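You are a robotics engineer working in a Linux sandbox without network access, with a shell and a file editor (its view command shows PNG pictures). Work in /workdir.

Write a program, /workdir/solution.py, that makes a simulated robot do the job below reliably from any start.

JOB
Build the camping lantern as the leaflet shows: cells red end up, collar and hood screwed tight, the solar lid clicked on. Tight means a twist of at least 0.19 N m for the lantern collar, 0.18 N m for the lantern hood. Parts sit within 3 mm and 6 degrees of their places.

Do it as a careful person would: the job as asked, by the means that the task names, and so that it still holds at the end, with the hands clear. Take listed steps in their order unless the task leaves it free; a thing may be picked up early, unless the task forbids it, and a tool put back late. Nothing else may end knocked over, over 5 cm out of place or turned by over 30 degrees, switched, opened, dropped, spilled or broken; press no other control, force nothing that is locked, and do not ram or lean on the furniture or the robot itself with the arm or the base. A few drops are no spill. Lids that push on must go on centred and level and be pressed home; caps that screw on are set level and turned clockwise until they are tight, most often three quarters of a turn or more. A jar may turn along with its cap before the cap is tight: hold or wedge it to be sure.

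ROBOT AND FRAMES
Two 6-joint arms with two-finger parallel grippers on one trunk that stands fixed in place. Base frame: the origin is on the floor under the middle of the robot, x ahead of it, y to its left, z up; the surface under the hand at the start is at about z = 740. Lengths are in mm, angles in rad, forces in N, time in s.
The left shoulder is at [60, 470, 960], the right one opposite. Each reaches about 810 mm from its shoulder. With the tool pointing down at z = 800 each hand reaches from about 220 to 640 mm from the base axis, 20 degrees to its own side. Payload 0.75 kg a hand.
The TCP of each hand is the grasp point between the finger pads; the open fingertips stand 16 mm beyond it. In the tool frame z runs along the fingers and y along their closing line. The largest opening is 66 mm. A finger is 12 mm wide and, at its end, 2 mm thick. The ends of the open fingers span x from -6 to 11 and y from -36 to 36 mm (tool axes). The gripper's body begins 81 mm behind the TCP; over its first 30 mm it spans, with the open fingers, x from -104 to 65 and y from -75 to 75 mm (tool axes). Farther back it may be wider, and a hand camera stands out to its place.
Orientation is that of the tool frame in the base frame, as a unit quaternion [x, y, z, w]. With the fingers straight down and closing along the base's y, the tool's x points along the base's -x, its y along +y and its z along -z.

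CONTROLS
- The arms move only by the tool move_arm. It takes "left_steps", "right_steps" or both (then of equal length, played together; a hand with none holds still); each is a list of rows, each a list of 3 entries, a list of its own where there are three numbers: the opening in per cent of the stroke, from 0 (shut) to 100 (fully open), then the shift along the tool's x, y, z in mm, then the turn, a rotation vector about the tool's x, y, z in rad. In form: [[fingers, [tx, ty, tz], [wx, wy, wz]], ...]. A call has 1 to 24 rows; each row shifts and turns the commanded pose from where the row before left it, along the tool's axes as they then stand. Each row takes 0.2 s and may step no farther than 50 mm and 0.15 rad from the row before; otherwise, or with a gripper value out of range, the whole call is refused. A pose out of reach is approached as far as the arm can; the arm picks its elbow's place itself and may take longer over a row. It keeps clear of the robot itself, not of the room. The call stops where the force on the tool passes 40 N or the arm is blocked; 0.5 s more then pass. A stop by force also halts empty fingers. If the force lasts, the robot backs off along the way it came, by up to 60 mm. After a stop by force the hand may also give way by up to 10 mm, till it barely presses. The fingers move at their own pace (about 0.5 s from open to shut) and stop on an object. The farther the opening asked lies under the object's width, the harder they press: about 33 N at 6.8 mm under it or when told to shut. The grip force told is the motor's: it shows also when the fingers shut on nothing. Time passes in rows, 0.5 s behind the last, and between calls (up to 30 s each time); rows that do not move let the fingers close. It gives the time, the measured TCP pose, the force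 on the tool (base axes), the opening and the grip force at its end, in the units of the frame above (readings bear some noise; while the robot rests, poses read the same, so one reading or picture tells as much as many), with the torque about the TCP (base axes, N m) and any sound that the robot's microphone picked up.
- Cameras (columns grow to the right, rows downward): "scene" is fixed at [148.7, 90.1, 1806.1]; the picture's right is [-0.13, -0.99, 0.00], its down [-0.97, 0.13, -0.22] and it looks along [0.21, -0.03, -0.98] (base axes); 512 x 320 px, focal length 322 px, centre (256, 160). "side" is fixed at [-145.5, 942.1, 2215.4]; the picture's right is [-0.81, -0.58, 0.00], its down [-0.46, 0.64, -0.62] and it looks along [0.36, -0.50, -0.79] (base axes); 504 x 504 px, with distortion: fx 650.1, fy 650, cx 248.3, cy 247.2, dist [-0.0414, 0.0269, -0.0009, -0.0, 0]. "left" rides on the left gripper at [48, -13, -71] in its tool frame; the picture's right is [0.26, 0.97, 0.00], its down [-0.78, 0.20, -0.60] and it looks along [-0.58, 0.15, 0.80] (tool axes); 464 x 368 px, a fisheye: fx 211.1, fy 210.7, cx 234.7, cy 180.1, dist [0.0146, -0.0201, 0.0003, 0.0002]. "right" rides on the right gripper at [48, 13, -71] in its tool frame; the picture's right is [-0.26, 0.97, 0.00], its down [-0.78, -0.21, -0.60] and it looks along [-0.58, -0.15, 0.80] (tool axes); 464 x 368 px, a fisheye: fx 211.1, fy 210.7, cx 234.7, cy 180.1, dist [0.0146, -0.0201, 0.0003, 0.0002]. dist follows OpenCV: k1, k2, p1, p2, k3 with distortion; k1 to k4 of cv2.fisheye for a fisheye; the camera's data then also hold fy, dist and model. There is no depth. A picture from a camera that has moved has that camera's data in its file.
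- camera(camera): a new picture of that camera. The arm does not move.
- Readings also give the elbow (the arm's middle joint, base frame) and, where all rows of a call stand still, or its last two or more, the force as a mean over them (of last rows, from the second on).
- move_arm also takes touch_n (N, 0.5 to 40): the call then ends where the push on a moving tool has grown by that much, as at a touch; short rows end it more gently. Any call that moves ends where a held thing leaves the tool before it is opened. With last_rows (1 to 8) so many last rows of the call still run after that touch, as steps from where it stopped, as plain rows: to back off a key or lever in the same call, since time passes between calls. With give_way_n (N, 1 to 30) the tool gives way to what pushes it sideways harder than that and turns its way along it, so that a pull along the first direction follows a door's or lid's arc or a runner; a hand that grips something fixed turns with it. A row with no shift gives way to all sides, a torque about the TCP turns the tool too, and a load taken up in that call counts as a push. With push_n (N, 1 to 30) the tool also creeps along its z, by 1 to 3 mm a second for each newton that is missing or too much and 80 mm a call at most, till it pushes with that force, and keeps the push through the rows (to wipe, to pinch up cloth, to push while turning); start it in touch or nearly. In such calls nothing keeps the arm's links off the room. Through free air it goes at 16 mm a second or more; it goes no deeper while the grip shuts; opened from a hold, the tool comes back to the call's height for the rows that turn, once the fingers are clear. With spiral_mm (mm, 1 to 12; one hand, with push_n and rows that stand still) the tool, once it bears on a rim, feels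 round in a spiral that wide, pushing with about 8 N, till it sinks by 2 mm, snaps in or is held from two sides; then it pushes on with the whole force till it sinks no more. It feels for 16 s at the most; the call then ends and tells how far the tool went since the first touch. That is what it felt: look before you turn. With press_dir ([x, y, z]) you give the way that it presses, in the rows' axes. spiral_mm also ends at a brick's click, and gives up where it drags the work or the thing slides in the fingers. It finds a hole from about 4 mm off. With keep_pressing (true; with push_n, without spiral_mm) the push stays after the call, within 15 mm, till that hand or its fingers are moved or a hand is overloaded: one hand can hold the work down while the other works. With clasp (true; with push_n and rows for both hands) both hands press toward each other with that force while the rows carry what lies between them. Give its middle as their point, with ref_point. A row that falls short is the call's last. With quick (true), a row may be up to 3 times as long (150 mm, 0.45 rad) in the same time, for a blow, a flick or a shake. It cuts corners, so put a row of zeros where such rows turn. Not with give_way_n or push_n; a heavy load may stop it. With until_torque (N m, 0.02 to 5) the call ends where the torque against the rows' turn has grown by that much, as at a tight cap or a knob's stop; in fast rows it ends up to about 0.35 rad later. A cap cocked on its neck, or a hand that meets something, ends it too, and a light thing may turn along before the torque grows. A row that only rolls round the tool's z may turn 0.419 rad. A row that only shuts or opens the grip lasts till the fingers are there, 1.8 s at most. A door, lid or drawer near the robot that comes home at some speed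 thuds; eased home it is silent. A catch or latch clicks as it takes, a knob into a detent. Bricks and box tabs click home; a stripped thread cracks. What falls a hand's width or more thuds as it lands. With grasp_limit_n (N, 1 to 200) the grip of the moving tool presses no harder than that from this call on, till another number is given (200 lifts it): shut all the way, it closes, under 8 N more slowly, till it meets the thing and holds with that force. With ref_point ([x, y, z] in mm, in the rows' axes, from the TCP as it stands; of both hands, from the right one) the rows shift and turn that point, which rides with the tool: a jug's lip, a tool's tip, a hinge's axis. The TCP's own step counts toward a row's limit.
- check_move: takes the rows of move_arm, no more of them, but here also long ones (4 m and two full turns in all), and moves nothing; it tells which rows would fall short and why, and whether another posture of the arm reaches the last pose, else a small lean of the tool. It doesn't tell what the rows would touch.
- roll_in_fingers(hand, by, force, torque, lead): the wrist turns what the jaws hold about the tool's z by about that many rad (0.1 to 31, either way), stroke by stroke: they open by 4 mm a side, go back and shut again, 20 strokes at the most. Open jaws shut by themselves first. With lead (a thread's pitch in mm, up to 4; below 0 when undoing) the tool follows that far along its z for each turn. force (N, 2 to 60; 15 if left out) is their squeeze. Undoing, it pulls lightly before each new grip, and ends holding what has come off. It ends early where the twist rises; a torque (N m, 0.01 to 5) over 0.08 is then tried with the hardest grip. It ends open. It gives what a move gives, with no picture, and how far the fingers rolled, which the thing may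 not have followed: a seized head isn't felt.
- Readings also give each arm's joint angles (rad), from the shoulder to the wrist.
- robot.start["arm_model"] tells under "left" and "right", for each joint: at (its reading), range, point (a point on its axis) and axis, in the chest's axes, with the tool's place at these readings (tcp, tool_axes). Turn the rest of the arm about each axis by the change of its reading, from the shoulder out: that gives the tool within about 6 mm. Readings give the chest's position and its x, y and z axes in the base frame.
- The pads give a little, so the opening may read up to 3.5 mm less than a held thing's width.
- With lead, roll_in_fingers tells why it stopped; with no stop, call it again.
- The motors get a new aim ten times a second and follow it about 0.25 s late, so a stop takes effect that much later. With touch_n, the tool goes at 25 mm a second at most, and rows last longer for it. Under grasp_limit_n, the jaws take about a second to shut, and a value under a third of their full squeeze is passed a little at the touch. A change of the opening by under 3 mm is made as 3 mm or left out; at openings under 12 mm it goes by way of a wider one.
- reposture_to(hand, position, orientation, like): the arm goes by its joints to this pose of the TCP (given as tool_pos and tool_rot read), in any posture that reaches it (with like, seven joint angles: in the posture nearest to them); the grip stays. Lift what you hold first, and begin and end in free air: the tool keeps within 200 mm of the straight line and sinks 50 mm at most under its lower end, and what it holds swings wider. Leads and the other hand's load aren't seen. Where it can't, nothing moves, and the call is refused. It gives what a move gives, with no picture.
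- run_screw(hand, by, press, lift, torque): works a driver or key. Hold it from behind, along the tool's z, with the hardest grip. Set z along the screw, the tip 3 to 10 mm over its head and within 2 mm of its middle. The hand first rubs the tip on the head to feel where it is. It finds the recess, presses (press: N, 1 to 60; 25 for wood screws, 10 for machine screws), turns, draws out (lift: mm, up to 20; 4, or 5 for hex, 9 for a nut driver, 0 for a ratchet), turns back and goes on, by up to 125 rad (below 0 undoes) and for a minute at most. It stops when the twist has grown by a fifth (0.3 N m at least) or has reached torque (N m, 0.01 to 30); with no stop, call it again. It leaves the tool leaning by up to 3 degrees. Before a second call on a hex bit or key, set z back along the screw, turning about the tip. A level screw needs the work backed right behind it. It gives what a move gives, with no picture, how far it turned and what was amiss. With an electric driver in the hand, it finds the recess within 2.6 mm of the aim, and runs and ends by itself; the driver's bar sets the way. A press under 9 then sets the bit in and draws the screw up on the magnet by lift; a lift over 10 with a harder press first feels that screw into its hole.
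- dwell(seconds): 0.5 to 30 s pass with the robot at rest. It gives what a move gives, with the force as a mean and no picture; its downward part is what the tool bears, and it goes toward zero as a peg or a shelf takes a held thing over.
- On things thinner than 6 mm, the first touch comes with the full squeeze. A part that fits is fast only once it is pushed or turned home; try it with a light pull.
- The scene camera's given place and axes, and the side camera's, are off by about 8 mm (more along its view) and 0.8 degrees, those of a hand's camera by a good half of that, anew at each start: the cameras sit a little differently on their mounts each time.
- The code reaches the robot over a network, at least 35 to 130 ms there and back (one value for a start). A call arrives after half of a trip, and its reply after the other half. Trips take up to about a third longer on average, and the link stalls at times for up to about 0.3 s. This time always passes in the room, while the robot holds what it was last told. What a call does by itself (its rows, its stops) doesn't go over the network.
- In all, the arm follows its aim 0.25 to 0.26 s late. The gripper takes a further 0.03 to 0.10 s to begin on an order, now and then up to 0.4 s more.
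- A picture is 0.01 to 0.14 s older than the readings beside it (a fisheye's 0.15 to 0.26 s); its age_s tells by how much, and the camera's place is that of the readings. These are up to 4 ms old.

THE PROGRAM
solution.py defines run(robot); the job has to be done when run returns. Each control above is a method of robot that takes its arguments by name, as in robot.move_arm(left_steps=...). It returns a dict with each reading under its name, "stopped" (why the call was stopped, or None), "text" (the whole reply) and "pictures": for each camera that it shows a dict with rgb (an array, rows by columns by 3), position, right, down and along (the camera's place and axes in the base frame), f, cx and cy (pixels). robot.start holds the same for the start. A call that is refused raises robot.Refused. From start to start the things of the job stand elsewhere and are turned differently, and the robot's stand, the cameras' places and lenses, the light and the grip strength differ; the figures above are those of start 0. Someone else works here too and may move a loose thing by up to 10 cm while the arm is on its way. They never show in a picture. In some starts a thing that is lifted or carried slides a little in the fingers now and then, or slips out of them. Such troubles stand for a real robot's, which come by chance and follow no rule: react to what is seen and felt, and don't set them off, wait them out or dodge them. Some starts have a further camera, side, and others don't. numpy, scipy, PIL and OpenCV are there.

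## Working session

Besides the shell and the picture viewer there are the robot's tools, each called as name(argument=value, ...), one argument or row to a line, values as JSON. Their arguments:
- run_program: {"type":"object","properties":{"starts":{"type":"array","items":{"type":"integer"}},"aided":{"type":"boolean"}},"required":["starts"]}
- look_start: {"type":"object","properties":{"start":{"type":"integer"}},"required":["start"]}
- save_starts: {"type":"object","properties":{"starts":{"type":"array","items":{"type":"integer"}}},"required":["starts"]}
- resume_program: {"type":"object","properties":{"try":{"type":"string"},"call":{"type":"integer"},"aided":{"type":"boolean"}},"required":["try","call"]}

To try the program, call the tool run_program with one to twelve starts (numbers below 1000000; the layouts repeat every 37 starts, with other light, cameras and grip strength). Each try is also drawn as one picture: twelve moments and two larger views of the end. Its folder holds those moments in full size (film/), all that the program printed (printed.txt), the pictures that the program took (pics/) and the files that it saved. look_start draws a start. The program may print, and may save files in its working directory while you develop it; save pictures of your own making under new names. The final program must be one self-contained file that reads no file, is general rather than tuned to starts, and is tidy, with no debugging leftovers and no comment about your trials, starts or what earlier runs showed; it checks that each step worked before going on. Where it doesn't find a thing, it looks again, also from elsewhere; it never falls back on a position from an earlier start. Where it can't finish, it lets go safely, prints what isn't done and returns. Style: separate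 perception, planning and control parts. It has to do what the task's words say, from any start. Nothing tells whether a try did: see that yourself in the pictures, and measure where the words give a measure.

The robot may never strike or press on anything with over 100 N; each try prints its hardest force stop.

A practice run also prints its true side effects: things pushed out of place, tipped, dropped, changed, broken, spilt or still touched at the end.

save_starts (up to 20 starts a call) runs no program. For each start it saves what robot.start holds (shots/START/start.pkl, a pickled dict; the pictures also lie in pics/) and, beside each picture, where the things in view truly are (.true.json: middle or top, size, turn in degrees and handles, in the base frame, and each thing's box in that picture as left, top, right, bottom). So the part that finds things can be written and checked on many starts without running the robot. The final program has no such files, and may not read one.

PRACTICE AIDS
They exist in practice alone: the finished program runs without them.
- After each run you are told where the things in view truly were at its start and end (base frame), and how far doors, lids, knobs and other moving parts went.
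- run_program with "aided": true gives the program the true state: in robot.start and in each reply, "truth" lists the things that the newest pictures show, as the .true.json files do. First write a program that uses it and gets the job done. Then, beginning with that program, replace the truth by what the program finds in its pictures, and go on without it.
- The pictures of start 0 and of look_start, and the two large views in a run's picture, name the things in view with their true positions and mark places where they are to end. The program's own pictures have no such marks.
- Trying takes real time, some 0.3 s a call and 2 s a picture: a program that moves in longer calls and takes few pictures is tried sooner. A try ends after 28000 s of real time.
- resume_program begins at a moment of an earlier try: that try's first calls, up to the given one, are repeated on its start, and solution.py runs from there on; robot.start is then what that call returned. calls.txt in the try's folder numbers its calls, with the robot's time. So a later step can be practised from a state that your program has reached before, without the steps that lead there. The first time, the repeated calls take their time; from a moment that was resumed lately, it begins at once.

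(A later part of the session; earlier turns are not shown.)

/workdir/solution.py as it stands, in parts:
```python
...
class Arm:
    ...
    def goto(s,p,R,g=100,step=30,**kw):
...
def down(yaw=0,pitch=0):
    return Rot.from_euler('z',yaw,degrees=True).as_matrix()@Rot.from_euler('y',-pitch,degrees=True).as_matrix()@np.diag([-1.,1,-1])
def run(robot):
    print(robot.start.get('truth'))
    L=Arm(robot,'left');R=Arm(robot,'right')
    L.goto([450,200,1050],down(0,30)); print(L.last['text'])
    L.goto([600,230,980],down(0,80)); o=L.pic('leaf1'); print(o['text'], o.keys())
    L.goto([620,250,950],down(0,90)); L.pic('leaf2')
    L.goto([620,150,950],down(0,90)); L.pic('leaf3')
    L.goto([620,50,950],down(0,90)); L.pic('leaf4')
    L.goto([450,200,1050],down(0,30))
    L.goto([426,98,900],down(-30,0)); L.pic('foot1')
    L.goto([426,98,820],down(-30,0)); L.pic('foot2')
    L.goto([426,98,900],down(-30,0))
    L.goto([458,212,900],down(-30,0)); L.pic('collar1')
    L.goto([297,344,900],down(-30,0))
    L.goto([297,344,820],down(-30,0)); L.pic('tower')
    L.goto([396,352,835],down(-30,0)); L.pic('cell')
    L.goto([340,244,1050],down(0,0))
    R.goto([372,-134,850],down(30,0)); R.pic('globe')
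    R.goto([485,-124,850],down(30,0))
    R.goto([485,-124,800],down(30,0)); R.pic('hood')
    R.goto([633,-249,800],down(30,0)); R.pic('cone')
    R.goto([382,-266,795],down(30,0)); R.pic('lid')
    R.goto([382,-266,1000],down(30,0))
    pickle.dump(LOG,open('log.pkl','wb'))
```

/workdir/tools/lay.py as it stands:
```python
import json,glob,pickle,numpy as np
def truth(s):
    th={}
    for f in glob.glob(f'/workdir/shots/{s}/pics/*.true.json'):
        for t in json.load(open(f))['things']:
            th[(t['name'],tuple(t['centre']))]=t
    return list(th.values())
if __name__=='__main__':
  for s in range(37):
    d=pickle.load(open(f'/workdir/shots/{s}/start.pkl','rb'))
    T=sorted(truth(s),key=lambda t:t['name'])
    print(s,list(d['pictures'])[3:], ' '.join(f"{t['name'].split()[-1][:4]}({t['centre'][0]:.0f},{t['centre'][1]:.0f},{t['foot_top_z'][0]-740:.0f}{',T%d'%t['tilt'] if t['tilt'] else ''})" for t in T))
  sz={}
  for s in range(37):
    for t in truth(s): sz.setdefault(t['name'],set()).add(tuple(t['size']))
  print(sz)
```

```bash
cd /workdir && ls runs/003_start0 runs/003_start0/pics runs/003_start0/film; head -c 3500 runs/003_start0/printed.txt; cat runs/003_start0/calls.txt | cut -c1-200 | head -40
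```

```text
runs/003_start0:
calls.txt
film
film.png
log.pkl
pics
printed.txt
solution.py

runs/003_start0/film:
00_0s.png
01_5s.png
02_5s.png
03_11s.png
04_17s.png
05_17s.png
06_22s.png
07_22s.png
08_28s.png
09_34s.png
10_34s.png
11_36s.png

runs/003_start0/pics:
000_left.json
000_left.png
000_right.json
000_right.png
000_scene.json
000_scene.png
000_side.json
000_side.png
003_left.json
003_left.png
005_left.json
005_left.png
008_left.json
008_left.png
010_left.json
010_left.png
014_left.json
014_left.png
016_left.json
016_left.png
020_left.json
020_left.png
023_left.json
023_left.png
025_left.json
025_left.png
029_right.json
029_right.png
033_right.json
033_right.png
035_right.json
035_right.png
038_right.json
038_right.png
[{'name': 'lantern foot', 'centre': [426.0, 98.0, 760.0], 'size': [58.0, 58.0, 40.0], 'yaw': 64.0, 'tilt': 0, 'foot_top_z': [740.0, 780.0]}, {'name': 'lantern cell', 'centre': [396.0, 352.0, 769.0], 'size': [14.0, 14.0, 50.0], 'yaw': -61.0, 'tilt': 0, 'foot_top_z': [744.0, 794.0]}, {'name': 'lantern cell', 'centre': [602.0, 178.0, 765.0], 'size': [14.0, 14.0, 50.0], 'yaw': -147.0, 'tilt': 0, 'foot_top_z': [740.0, 790.0]}, {'name': 'lantern cell', 'centre': [569.0, 252.0, 765.0], 'size': [14.0, 14.0, 50.0], 'yaw': 102.0, 'tilt': 0, 'foot_top_z': [740.0, 790.0]}, {'name': 'lamp tower', 'centre': [297.0, 344.0, 760.0], 'size': [18.0, 21.0, 40.0], 'yaw': -165.0, 'tilt': 0, 'foot_top_z': [740.0, 780.0]}, {'name': 'lantern globe', 'centre': [372.0, -134.0, 770.0], 'size': [54.0, 53.0, 60.0], 'yaw': -122.0, 'tilt': 0, 'foot_top_z': [740.0, 800.0]}, {'name': 'mirror cone', 'centre': [633.0, -249.0, 749.0], 'size': [55.0, 52.0, 18.0], 'yaw': 179.0, 'tilt': 0, 'foot_top_z': [740.0, 758.0]}, {'name': 'lantern collar', 'centre': [458.0, 212.0, 793.0], 'size':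 [58.0, 58.0, 106.0], 'yaw': -109.0, 'tilt': 0, 'foot_top_z': [740.0, 846.0]}, {'name': 'lantern hood', 'centre': [485.0, -124.0, 749.0], 'size': [58.0, 58.0, 18.0], 'yaw': 18.0, 'tilt': 0, 'foot_top_z': [740.0, 758.0]}, {'name': 'solar lid', 'centre': [382.0, -266.0, 745.0], 'size': [53.0, 53.0, 10.0], 'yaw': 106.0, 'tilt': 0, 'foot_top_z': [740.0, 750.0]}]
left goto [ 450.  200. 1050.] err [-1.1  2.2 -1.7] [ 0.06  0.68 -0.22] None [-1.9, 2.7, -1.3] [] 1.6
time_s: 1.6
left_tool_pos: [448.9, 202.2, 1048.3]
left_tool_rot: [0.002, 0.967, 0.0, 0.253]
left_ft_force: [-1.9, 2.7, -1.3]
left_moment: [0.03, 0.03, -0.01]
left_finger_gap: 66.1
left_finger_force: 0.0
left_joint angles: [0.744, 0.126, 0.0, 1.538, -0.377, 1.117, 0.845]
left_elbow: [131.1, 404.2, 1250.0]
right_tool_pos: [334.3, -111.7, 1030.8]
right_tool_rot: [-0.003, 1.0, -0.009, -0.008]
right_ft_force: [-0.3, -0.2, 0.8]
right_moment: [0.0, 0.02, 0.0]
right_finger_gap: 66.1
right_finger_force: 0.2
right_joint angles: [0.918, 0.34, 0.0, 1.206, 0.002, 1.621, 0.909]
right_elbow: [154.9, -345.9, 1223.0]
left joints allow a turn about the tool's z of: [3.84, -2.094]
chest position: [0.1, -0.0, 960.0]
chest axes: [[1.0, 0.0, 0.0], [0.0, 1.0, 0.0], [0.0, 0.0, 1.0]]
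left goto [600. 230. 980.] err [-2.3  0.5 -2.3] [-0.25  0.87 -0.06] None [-2.5, 1.8, 1.1] [] 3.8
taken dict_keys(['stopped', 'text', 'taken', 'truth', 'pictures'])
left goto [620. 250. 950.] err [-2.4 -0.6 -1.4] [-0.16  0.81  0.  ] None [-2.3, 1.5, 0.6] [] 5.0
left goto [620. 150. 950.] err [ 0.3  0.6 -0.9] [-0.    0.16 -0.16] None [-3.5, 2.7, 1.1] [] 6.5
left goto [620.  50. 950.] err [-0.1  1.8 -3. ] [ 0.24  0.16 -0.08] None [-4.4, 5.2, 1.7] [] 8.1
left goto [ 450.  200. 1050.] err [ 0.3 -1.9 -6.7] [ 0.39  0.34 -0.13] None [2.3, -1.8, -0.2] [] 10.6
left goto [426.  98. 900.] err [-0.5  4.6  1.4] [ 0.3  -0.2   0.57] None [-4.1, 4.2, -0.6] [] 12.6
left goto [426.  98. 820.] err [2.6 0.3 5.6] [-0.4  -0.61  0.2 ] None [0.6, -0.4, 2.3] [] 14.0
left goto [426.  98. 900.] err [ -1.1   4.7 -15.2] [1.32 0.95 0.31] None [-0.2, 0.6, -2.1] [] 15.3
left goto [458. 212. 900.] err [ 1.1 -0.5 -6. ] [0.57 0.8  0.2 ] None [4.7, -3.4, -0.1] [] 16.7
left goto [297. 344. 900.] err [ 0.9 -3.2  0.5] [ 0.03  0.11 -0.27] None [2.2, -3.0, -0.4] [] 18.9
left goto [297. 344. 820.] err [ 3.5 -4.9  6.3] [-0.54 -0.69 -0.27] None [0.4, -2.0, 1.8] [] 20.1
left goto [396. 352. 835.] err [-2.6 -2.6  1.9] [-0.08  0.14 -1 1.6 s move_arm
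2 3.8 s move_arm
3 3.9 s camera
4 5.0 s move_arm
5 5.1 s camera
6 6.5 s move_arm
7 6.6 s camera
8 8.1 s move_arm
9 8.2 s camera
10 10.6 s move_arm
11 12.6 s move_arm
12 12.7 s camera
13 14.0 s move_arm
14 14.1 s camera
15 15.3 s move_arm
16 16.7 s move_arm
17 16.9 s camera
18 18.9 s move_arm
19 20.1 s move_arm
20 20.2 s camera
21 21.6 s move_arm
22 21.8 s camera
23 24.2 s move_arm
24 26.2 s move_arm
25 26.3 s camera
26 27.8 s move_arm
27 28.9 s move_arm
28 29.0 s camera
29 31.1 s move_arm
30 31.2 s camera
31 33.6 s move_arm
32 33.8 s camera
33 35.8 s move_arm
```

View /workdir/runs/003_start0/film.png

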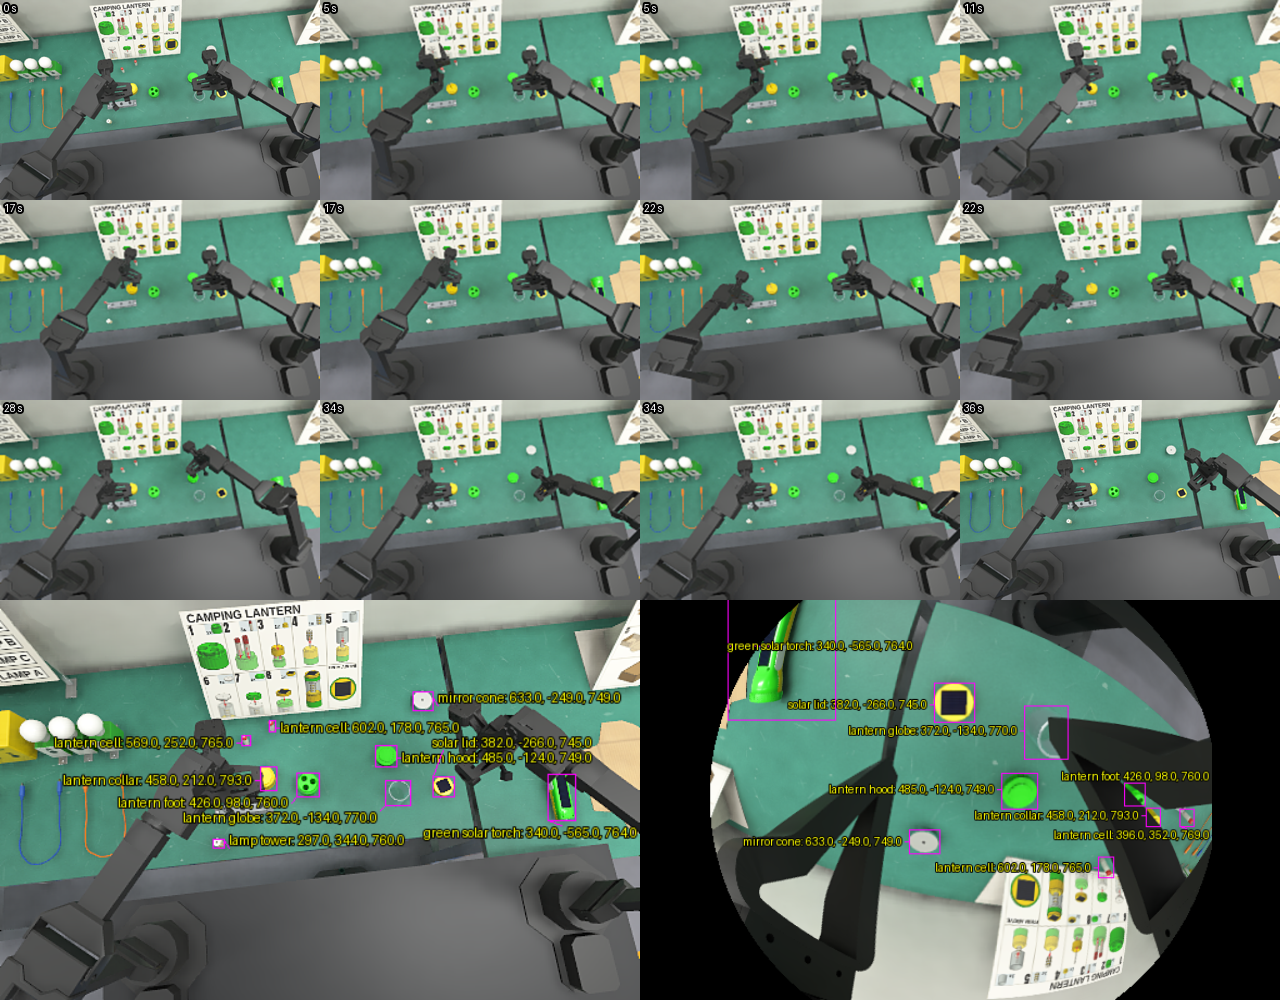

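```bash
cd /workdir && cat > tools/mont.py <<'E'
import sys,cv2,numpy as np
def mont(ims,out,cols=2,scale=1.0,labels=None):
    ims=[cv2.resize(i,None,fx=scale,fy=scale,interpolation=cv2.INTER_CUBIC) if scale!=1 else i.copy() for i in ims]
    h=max(i.shape[0] for i in ims);w=max(i.shape[1] for i in ims)
    rows=(len(ims)+cols-1)//cols
    W=np.zeros((rows*h,cols*w,3),np.uint8)
    for k,i in enumerate(ims):
        if labels: cv2.putText(i,str(labels[k]),(3,12),0,0.42,(0,255,255),1,cv2.LINE_AA)
        W[k//cols*h:k//cols*h+i.shape[0],k%cols*w:k%cols*w+i.shape[1]]=i
    cv2.imwrite(out,W)
if __name__=='__main__':
    cols=int(sys.argv[1]);sc=float(sys.argv[2])
    mont([cv2.imread(f) for f in sys.argv[3:]],'/workdir/pics/m.png',cols,sc,[f.split('/')[-1] for f in sys.argv[3:]])
E
python3 - <<'E'
import sys; sys.path.insert(0,'tools')
from mont import *
d='runs/003_start0/pics/'
mont([cv2.imread(d+f+'_left.png')[::-1,::-1] for f in ['003','005','008','010']],'pics/m.png',2,2)
E
```

```text
(no output)
```

View /workdir/pics/m.png

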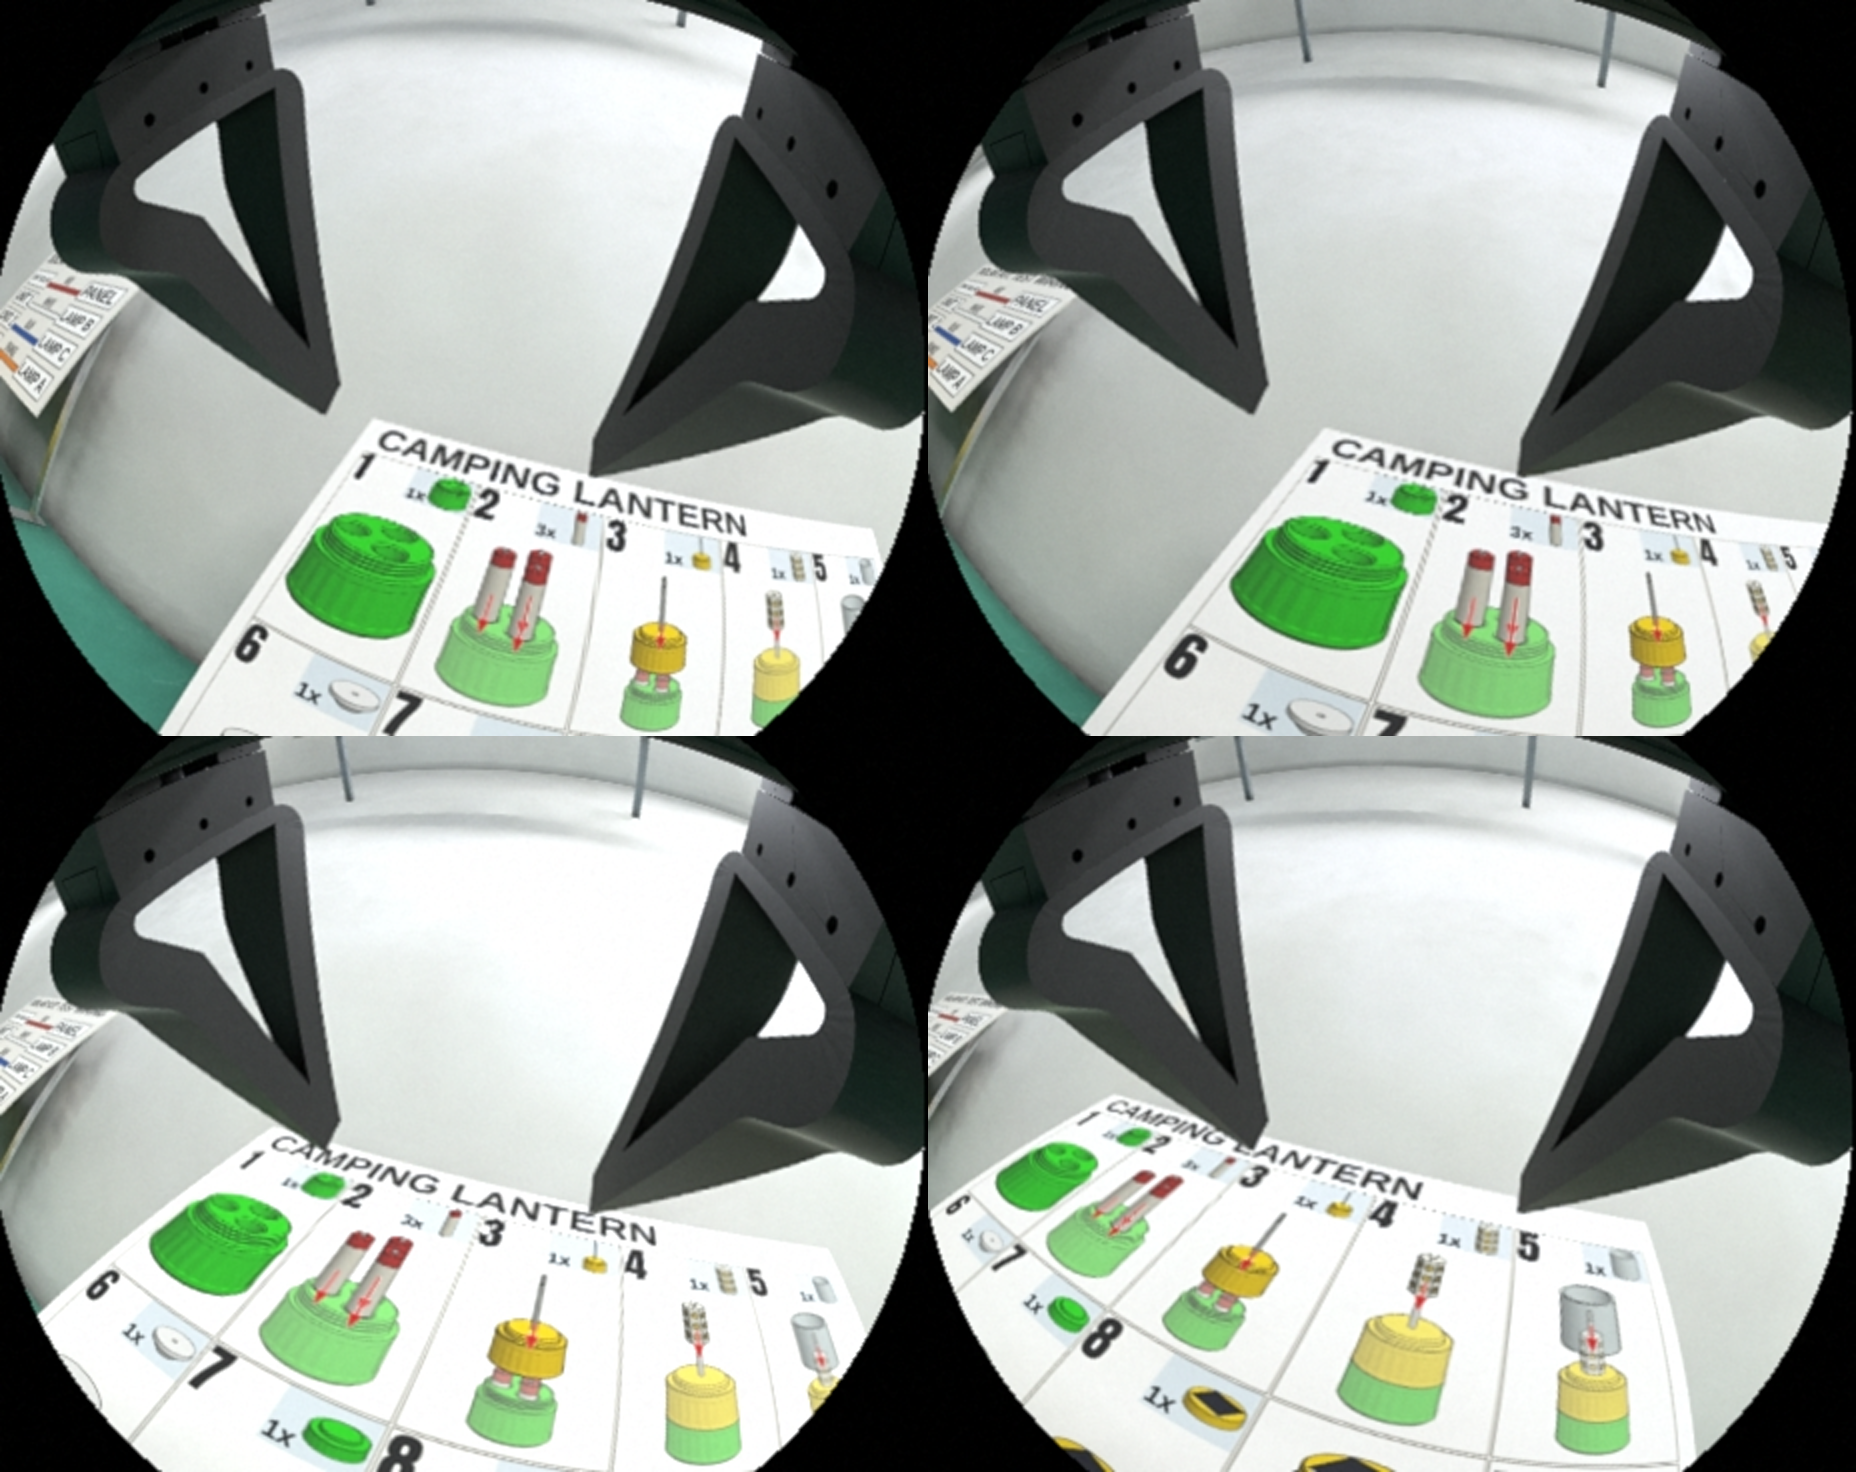

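```bash
cd /workdir && d=runs/003_start0/pics; python3 tools/mont.py 2 2 $d/014_left.png $d/016_left.png $d/020_left.png $d/023_left.png; cp pics/m.png pics/m1.png; python3 tools/mont.py 2 2 $d/025_left.png $d/029_right.png $d/033_right.png $d/038_right.png
```

```text
(no output)
```

View /workdir/pics/m1.png

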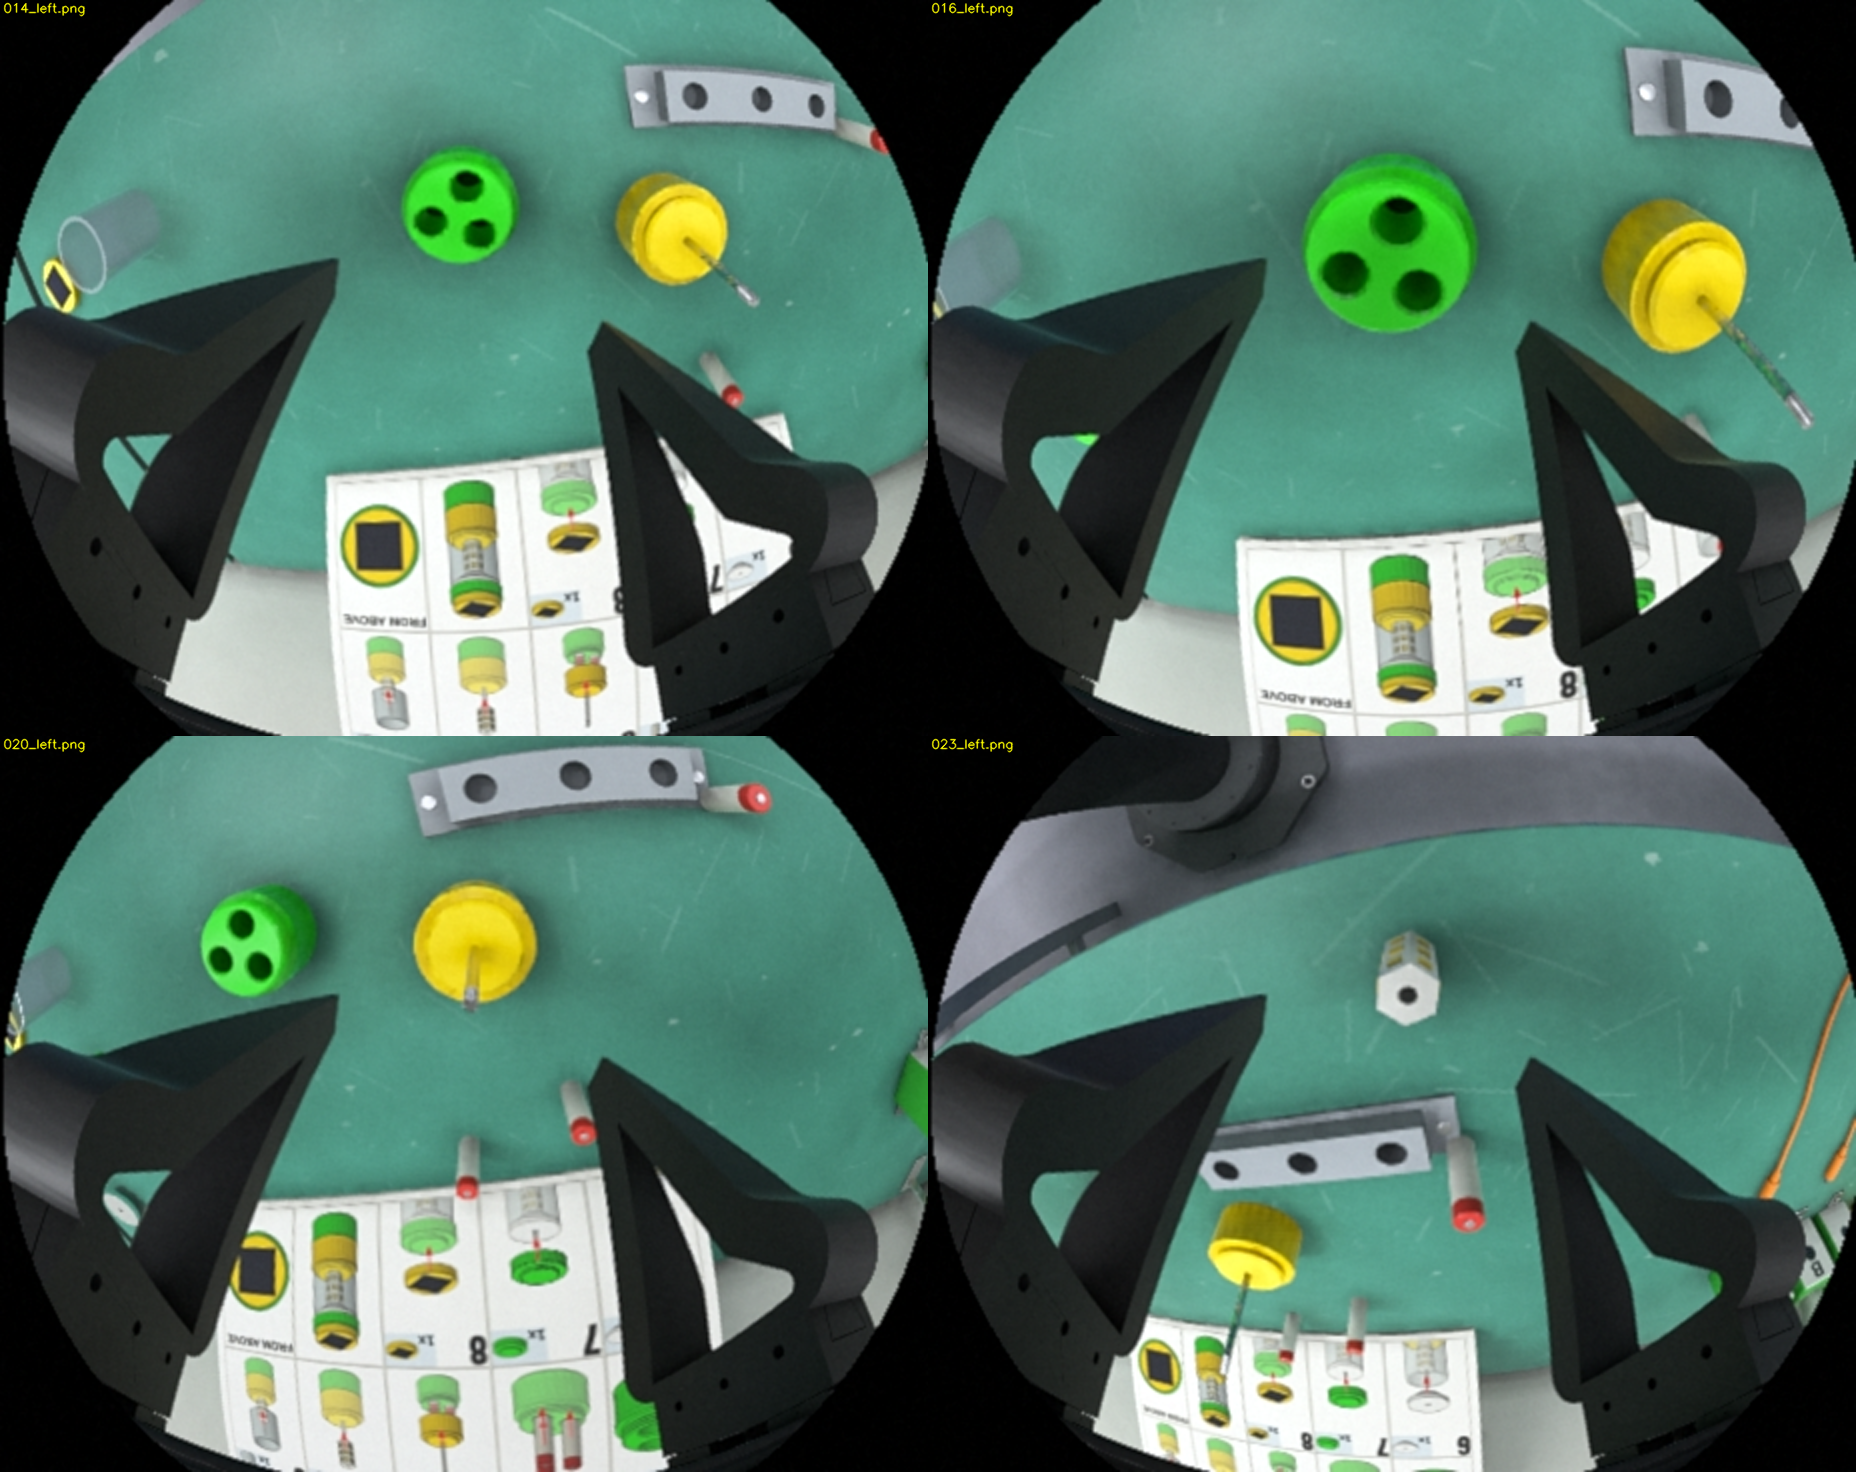

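View /workdir/pics/m.png

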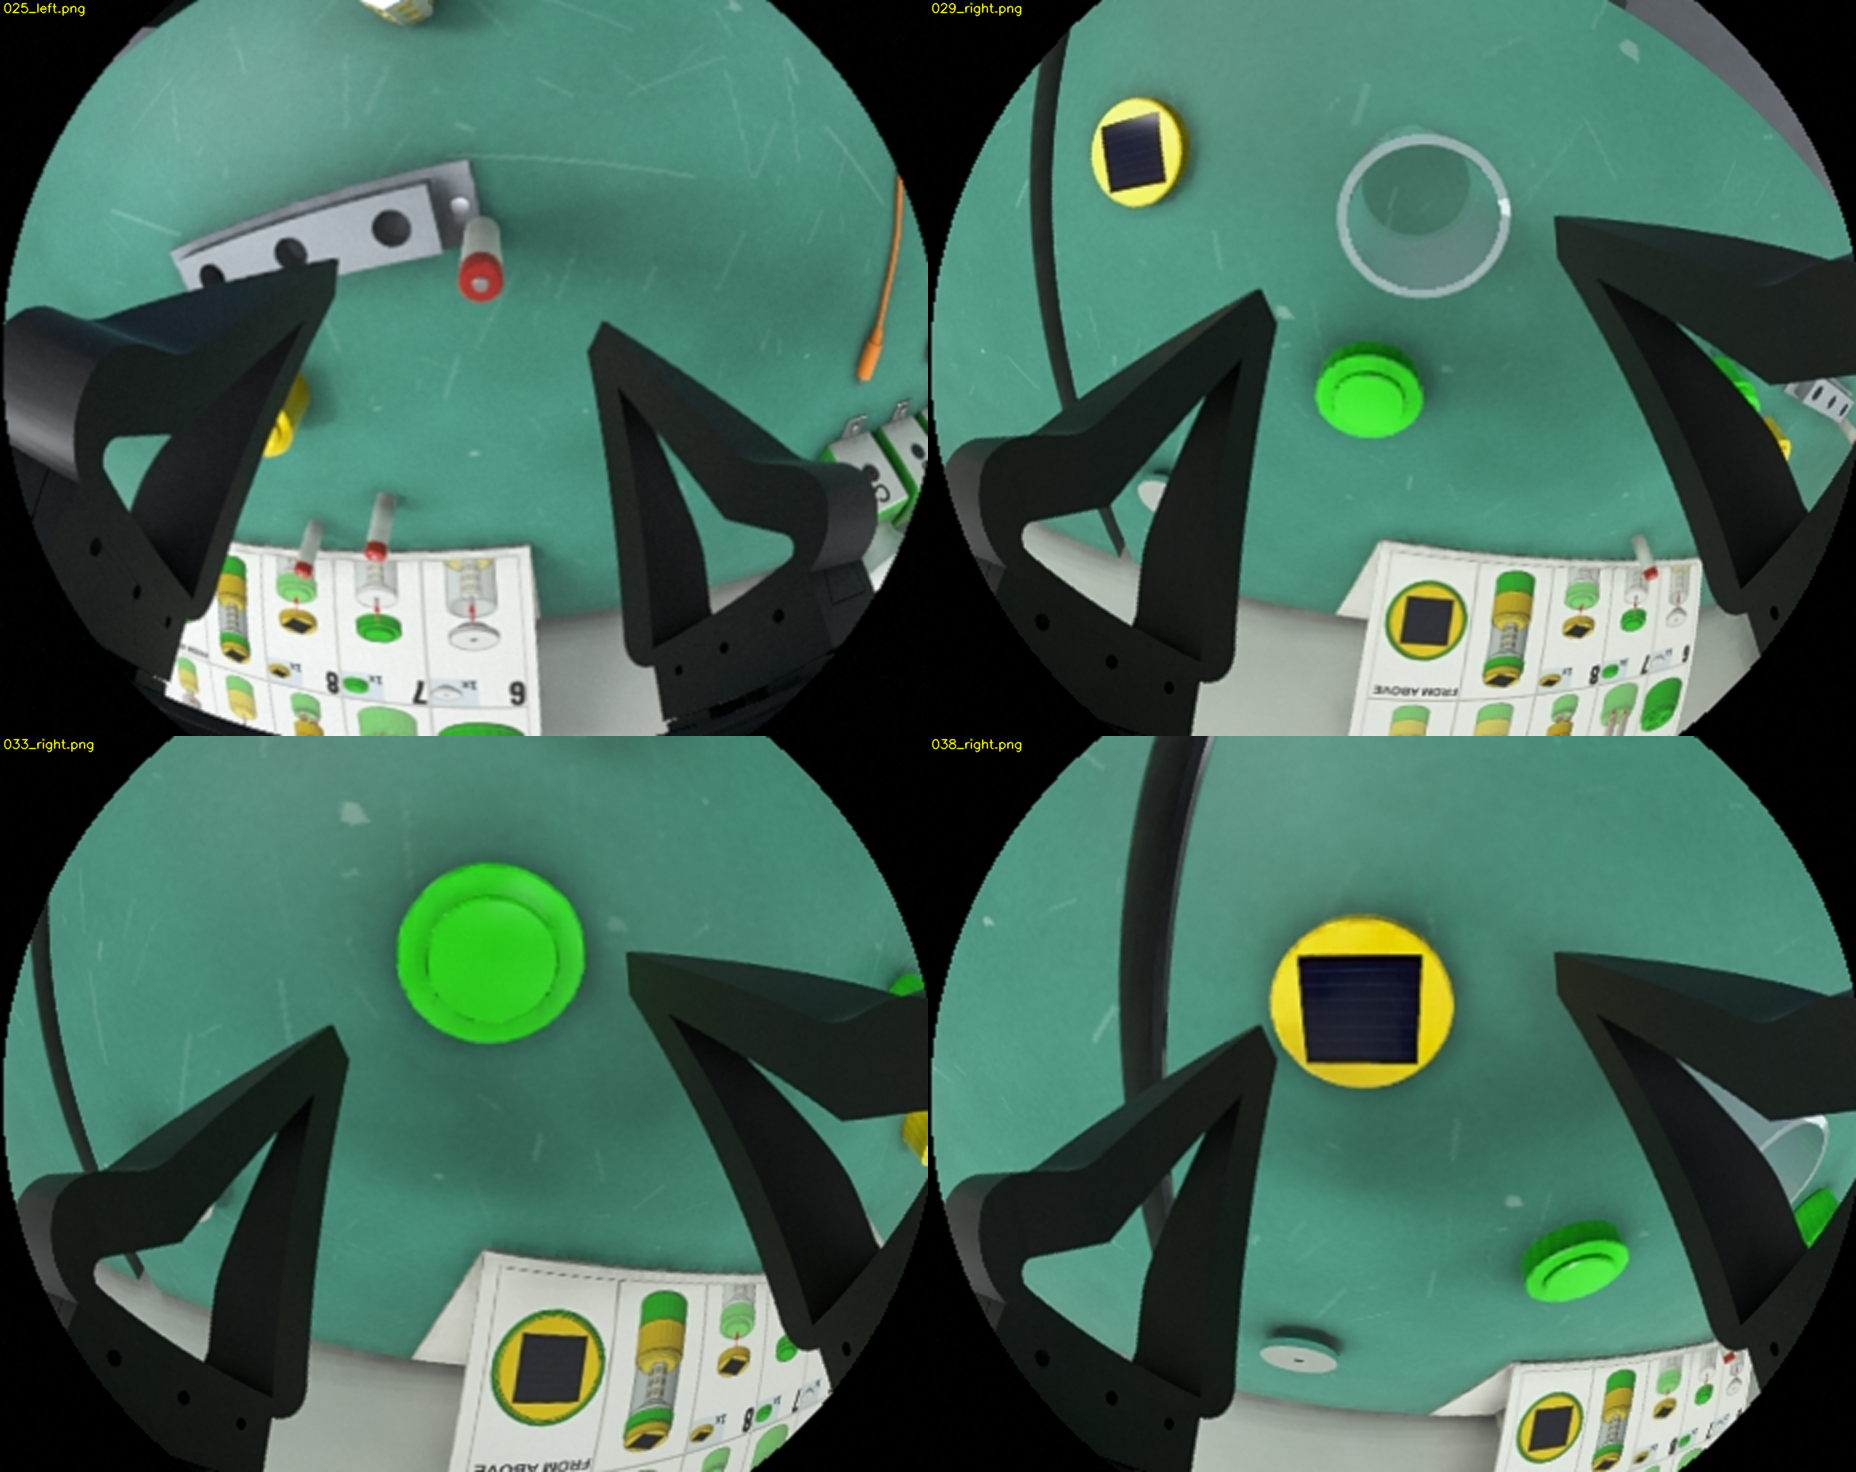

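```bash
cd /workdir
python3 - <<'E'
s=open('solution.py').read()
head=s[:s.index('def run')]
open('tools/head0.py','w').write(head)
open('solution.py','w').write(head+'''
def run(robot):
    L=Arm(robot,'left');R=Arm(robot,'right')
    R.goto([330,-300,1030],down(0,0))
    D=down(-60,0)
    out=[]
    def go(p,**kw):
        L.goto(p,D,**kw); out.append((L.p.copy(),L.R.copy(),{k:v for k,v in L.last.items() if k!='pictures'}))
    p=np.array([310.,0,1000]); go(p)
    p[2]=850; go(p)
    for i in range(3):
        o=robot.dwell(seconds=2); print('dwell',o['left_tool_pos'],o['left_ft_force'],o['left_moment'])
    for ax in (2,0,1):
        for sg in (1,-1):
            for i in range(12):
                p[ax]+=2*sg; go(p)
            o=robot.dwell(seconds=3); print('dwell',o['left_tool_pos']-p,o['left_ft_force'],o['left_moment'])
    p[2]=790; go(p,g=0)
    for i in range(16):
        p[2]-=5; go(p,g=0)
    print(L.last['text'])
    for i in range(8):
        p[2]+=10; go(p,g=0)
    pickle.dump(out,open('log.pkl','wb'))
''')
E
```

```text
(no output)
```

run_program(
  starts=[0],
  aided=true,
)

```text
start 0: the program ran to its end; ended at 117 s after 109 calls; force stops 1, the hardest at 40 N; side effects: none; picture: runs/004_start0/film.png
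truly, at the start (base frame, mm): lantern foot middle [426.0, 98.0, 760.0], turned 64.0 degrees; lantern cell middle [396.0, 352.0, 769.0], turned -61.0 degrees; lantern cell middle [602.0, 178.0, 765.0], turned -147.0 degrees; lantern cell middle [569.0, 252.0, 765.0], turned 102.0 degrees; lamp tower middle [297.0, 344.0, 760.0], turned -165.0 degrees; lantern globe middle [372.0, -134.0, 770.0], turned -122.0 degrees; mirror cone middle [633.0, -249.0, 749.0], turned 179.0 degrees; lantern collar middle [458.0, 212.0, 793.0], turned -109.0 degrees; lantern hood middle [485.0, -124.0, 749.0], turned 18.0 degrees; solar lid middle [382.0, -266.0, 745.0], turned 106.0 degrees
truly, at the end (base frame, mm): lantern foot middle [426.0, 98.0, 760.0], turned 64.0 degrees; lantern cell middle [396.0, 352.0, 769.0], turned -61.0 degrees; lantern cell middle [602.0, 178.0, 765.0], turned -147.0 degrees; lantern cell middle [569.0, 252.0, 765.0], turned 102.0 degrees; lamp tower middle [297.0, 344.0, 760.0], turned -165.0 degrees; lantern globe middle [372.0, -134.0, 770.0], turned -122.0 degrees; mirror cone middle [633.0, -249.0, 749.0], turned 179.0 degrees; lantern collar middle [458.0, 212.0, 793.0], turned -109.0 degrees; lantern hood middle [485.0, -124.0, 749.0], turned 18.0 degrees; solar lid middle [382.0, -266.0, 745.0], turned 106.0 degrees; green solar torch middle [340.0, -565.0, 764.0], turned -90.0 degrees; lantern leaflet middle [737.0, 133.0, 873.0], turned -91.0 degrees
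e [-1.9, 4.9, 13.7] [] 104.2
left goto [310.   0. 740.] err [ 4.  -1.4 16.8] [ 0.01 -0.67 -0.1 ] None [-3.3, 8.0, 18.8] [] 105.0
left goto [310.   0. 735.] err [ 4.1 -1.5 21.8] [-0.09 -0.61 -0.1 ] None [-8.0, 14.4, 24.7] [] 105.8
left goto [310.   0. 730.] err [ 4.1 -1.6 26.8] [-0.09 -0.61 -0.1 ] None [-8.7, 16.7, 29.9] [] 106.7
left goto [310.   0. 725.] err [ 2.4 -3.4 31.8] [-0.34 -0.6  -0.16] stopped in row 1 (left hand): the force on the tool passed its limit at 40 N (the readings are from after the stop); the commanded pose is now the measured one [0.5, -1.2, 0.2] [] 107.7
left goto [310.   0. 720.] err [ 2.9 -4.  36.7] [-0.56 -0.74 -0.26] None [0.5, 0.3, 4.8] [] 108.5
left goto [310.   0. 715.] err [ 2.9 -4.1 41.7] [-0.56 -0.74 -0.26] None [-2.4, 2.4, 11.2] [] 109.4
left goto [310.   0. 710.] err [ 2.9 -4.2 46.7] [-0.56 -0.74 -0.16] None [-4.7, 7.5, 16.6] [] 110.2
time_s: 110.2
left_tool_pos: [312.9, -4.2, 756.7]
left_tool_rot: [0.501, 0.865, -0.001, 0.008]
left_ft_force: [-4.7, 7.5, 16.6]
left_moment: [0.4, 0.2, 0.05]
left_finger_gap: 0.0
left_finger_force: 0.0
left_joint angles: [1.084, 0.895, 0.0, 1.176, -0.009, 1.054, 0.037]
left_elbow: [187.0, 230.0, 1101.0]
right_tool_pos: [328.6, -299.8, 1031.1]
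right_tool_rot: [0.0, 1.0, 0.004, -0.003]
right_ft_force: [-0.5, -0.1, 0.8]
right_moment: [0.01, -0.02, 0.0]
right_finger_gap: 66.1
right_finger_force: 0.1
right_joint angles: [0.56, -0.129, 0.0, 1.815, 0.009, 1.457, 0.559]
right_elbow: [77.1, -458.9, 1265.1]
left joints allow a turn about the tool's z of: [2.967, -2.967]
chest position: [-0.1, 0.2, 960.0]
chest axes: [[1.0, 0.0, 0.0003], [0.0, 1.0, -0.0002], [-0.0003, 0.0002, 1.0]]
stops so far: 1, the hardest at 40 N
left goto [310.   0. 720.] err [ 3.  -4.  36.7] [-0.56 -0.74 -0.26] None [-2.6, 2.2, 7.1] [] 111.0
left goto [310.   0. 730.] err [ 2.3 -2.6 27.1] [-0.24 -0.65 -0.16] None [3.7, -6.3, -1.1] [] 111.8
left goto [310.   0. 740.] err [ 1.4 -0.5 23.2] [ 0.34 -0.33 -0.1 ] None [1.6, -3.9, -3.0] [] 112.7
left goto [310.   0. 750.] err [ 1.1  0.2 22.4] [ 0.4  -0.23 -0.1 ] None [1.5, -4.0, -2.4] [] 113.5
left goto [310.   0. 760.] err [ 1.   0.9 21.3] [ 0.55 -0.19 -0.1 ] None [1.8, -1.2, -2.1] [] 114.3
left goto [310.   0. 770.] err [-0.2  3.2 18.9] [ 1.08  0.04 -0.16] None [-0.8, 1.6, -2.1] [] 115.1
left goto [310.   0. 780.] err [-0.1  3.6 18.6] [ 1.29  0.18 -0.16] None [0.0, 0.2, -2.6] [] 116.0
left goto [310.   0. 790.] err [-0.5  4.2 18.7] [ 1.29  0.18 -0.16] None [-0.4, 0.5, -2.6] [] 116.8
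```

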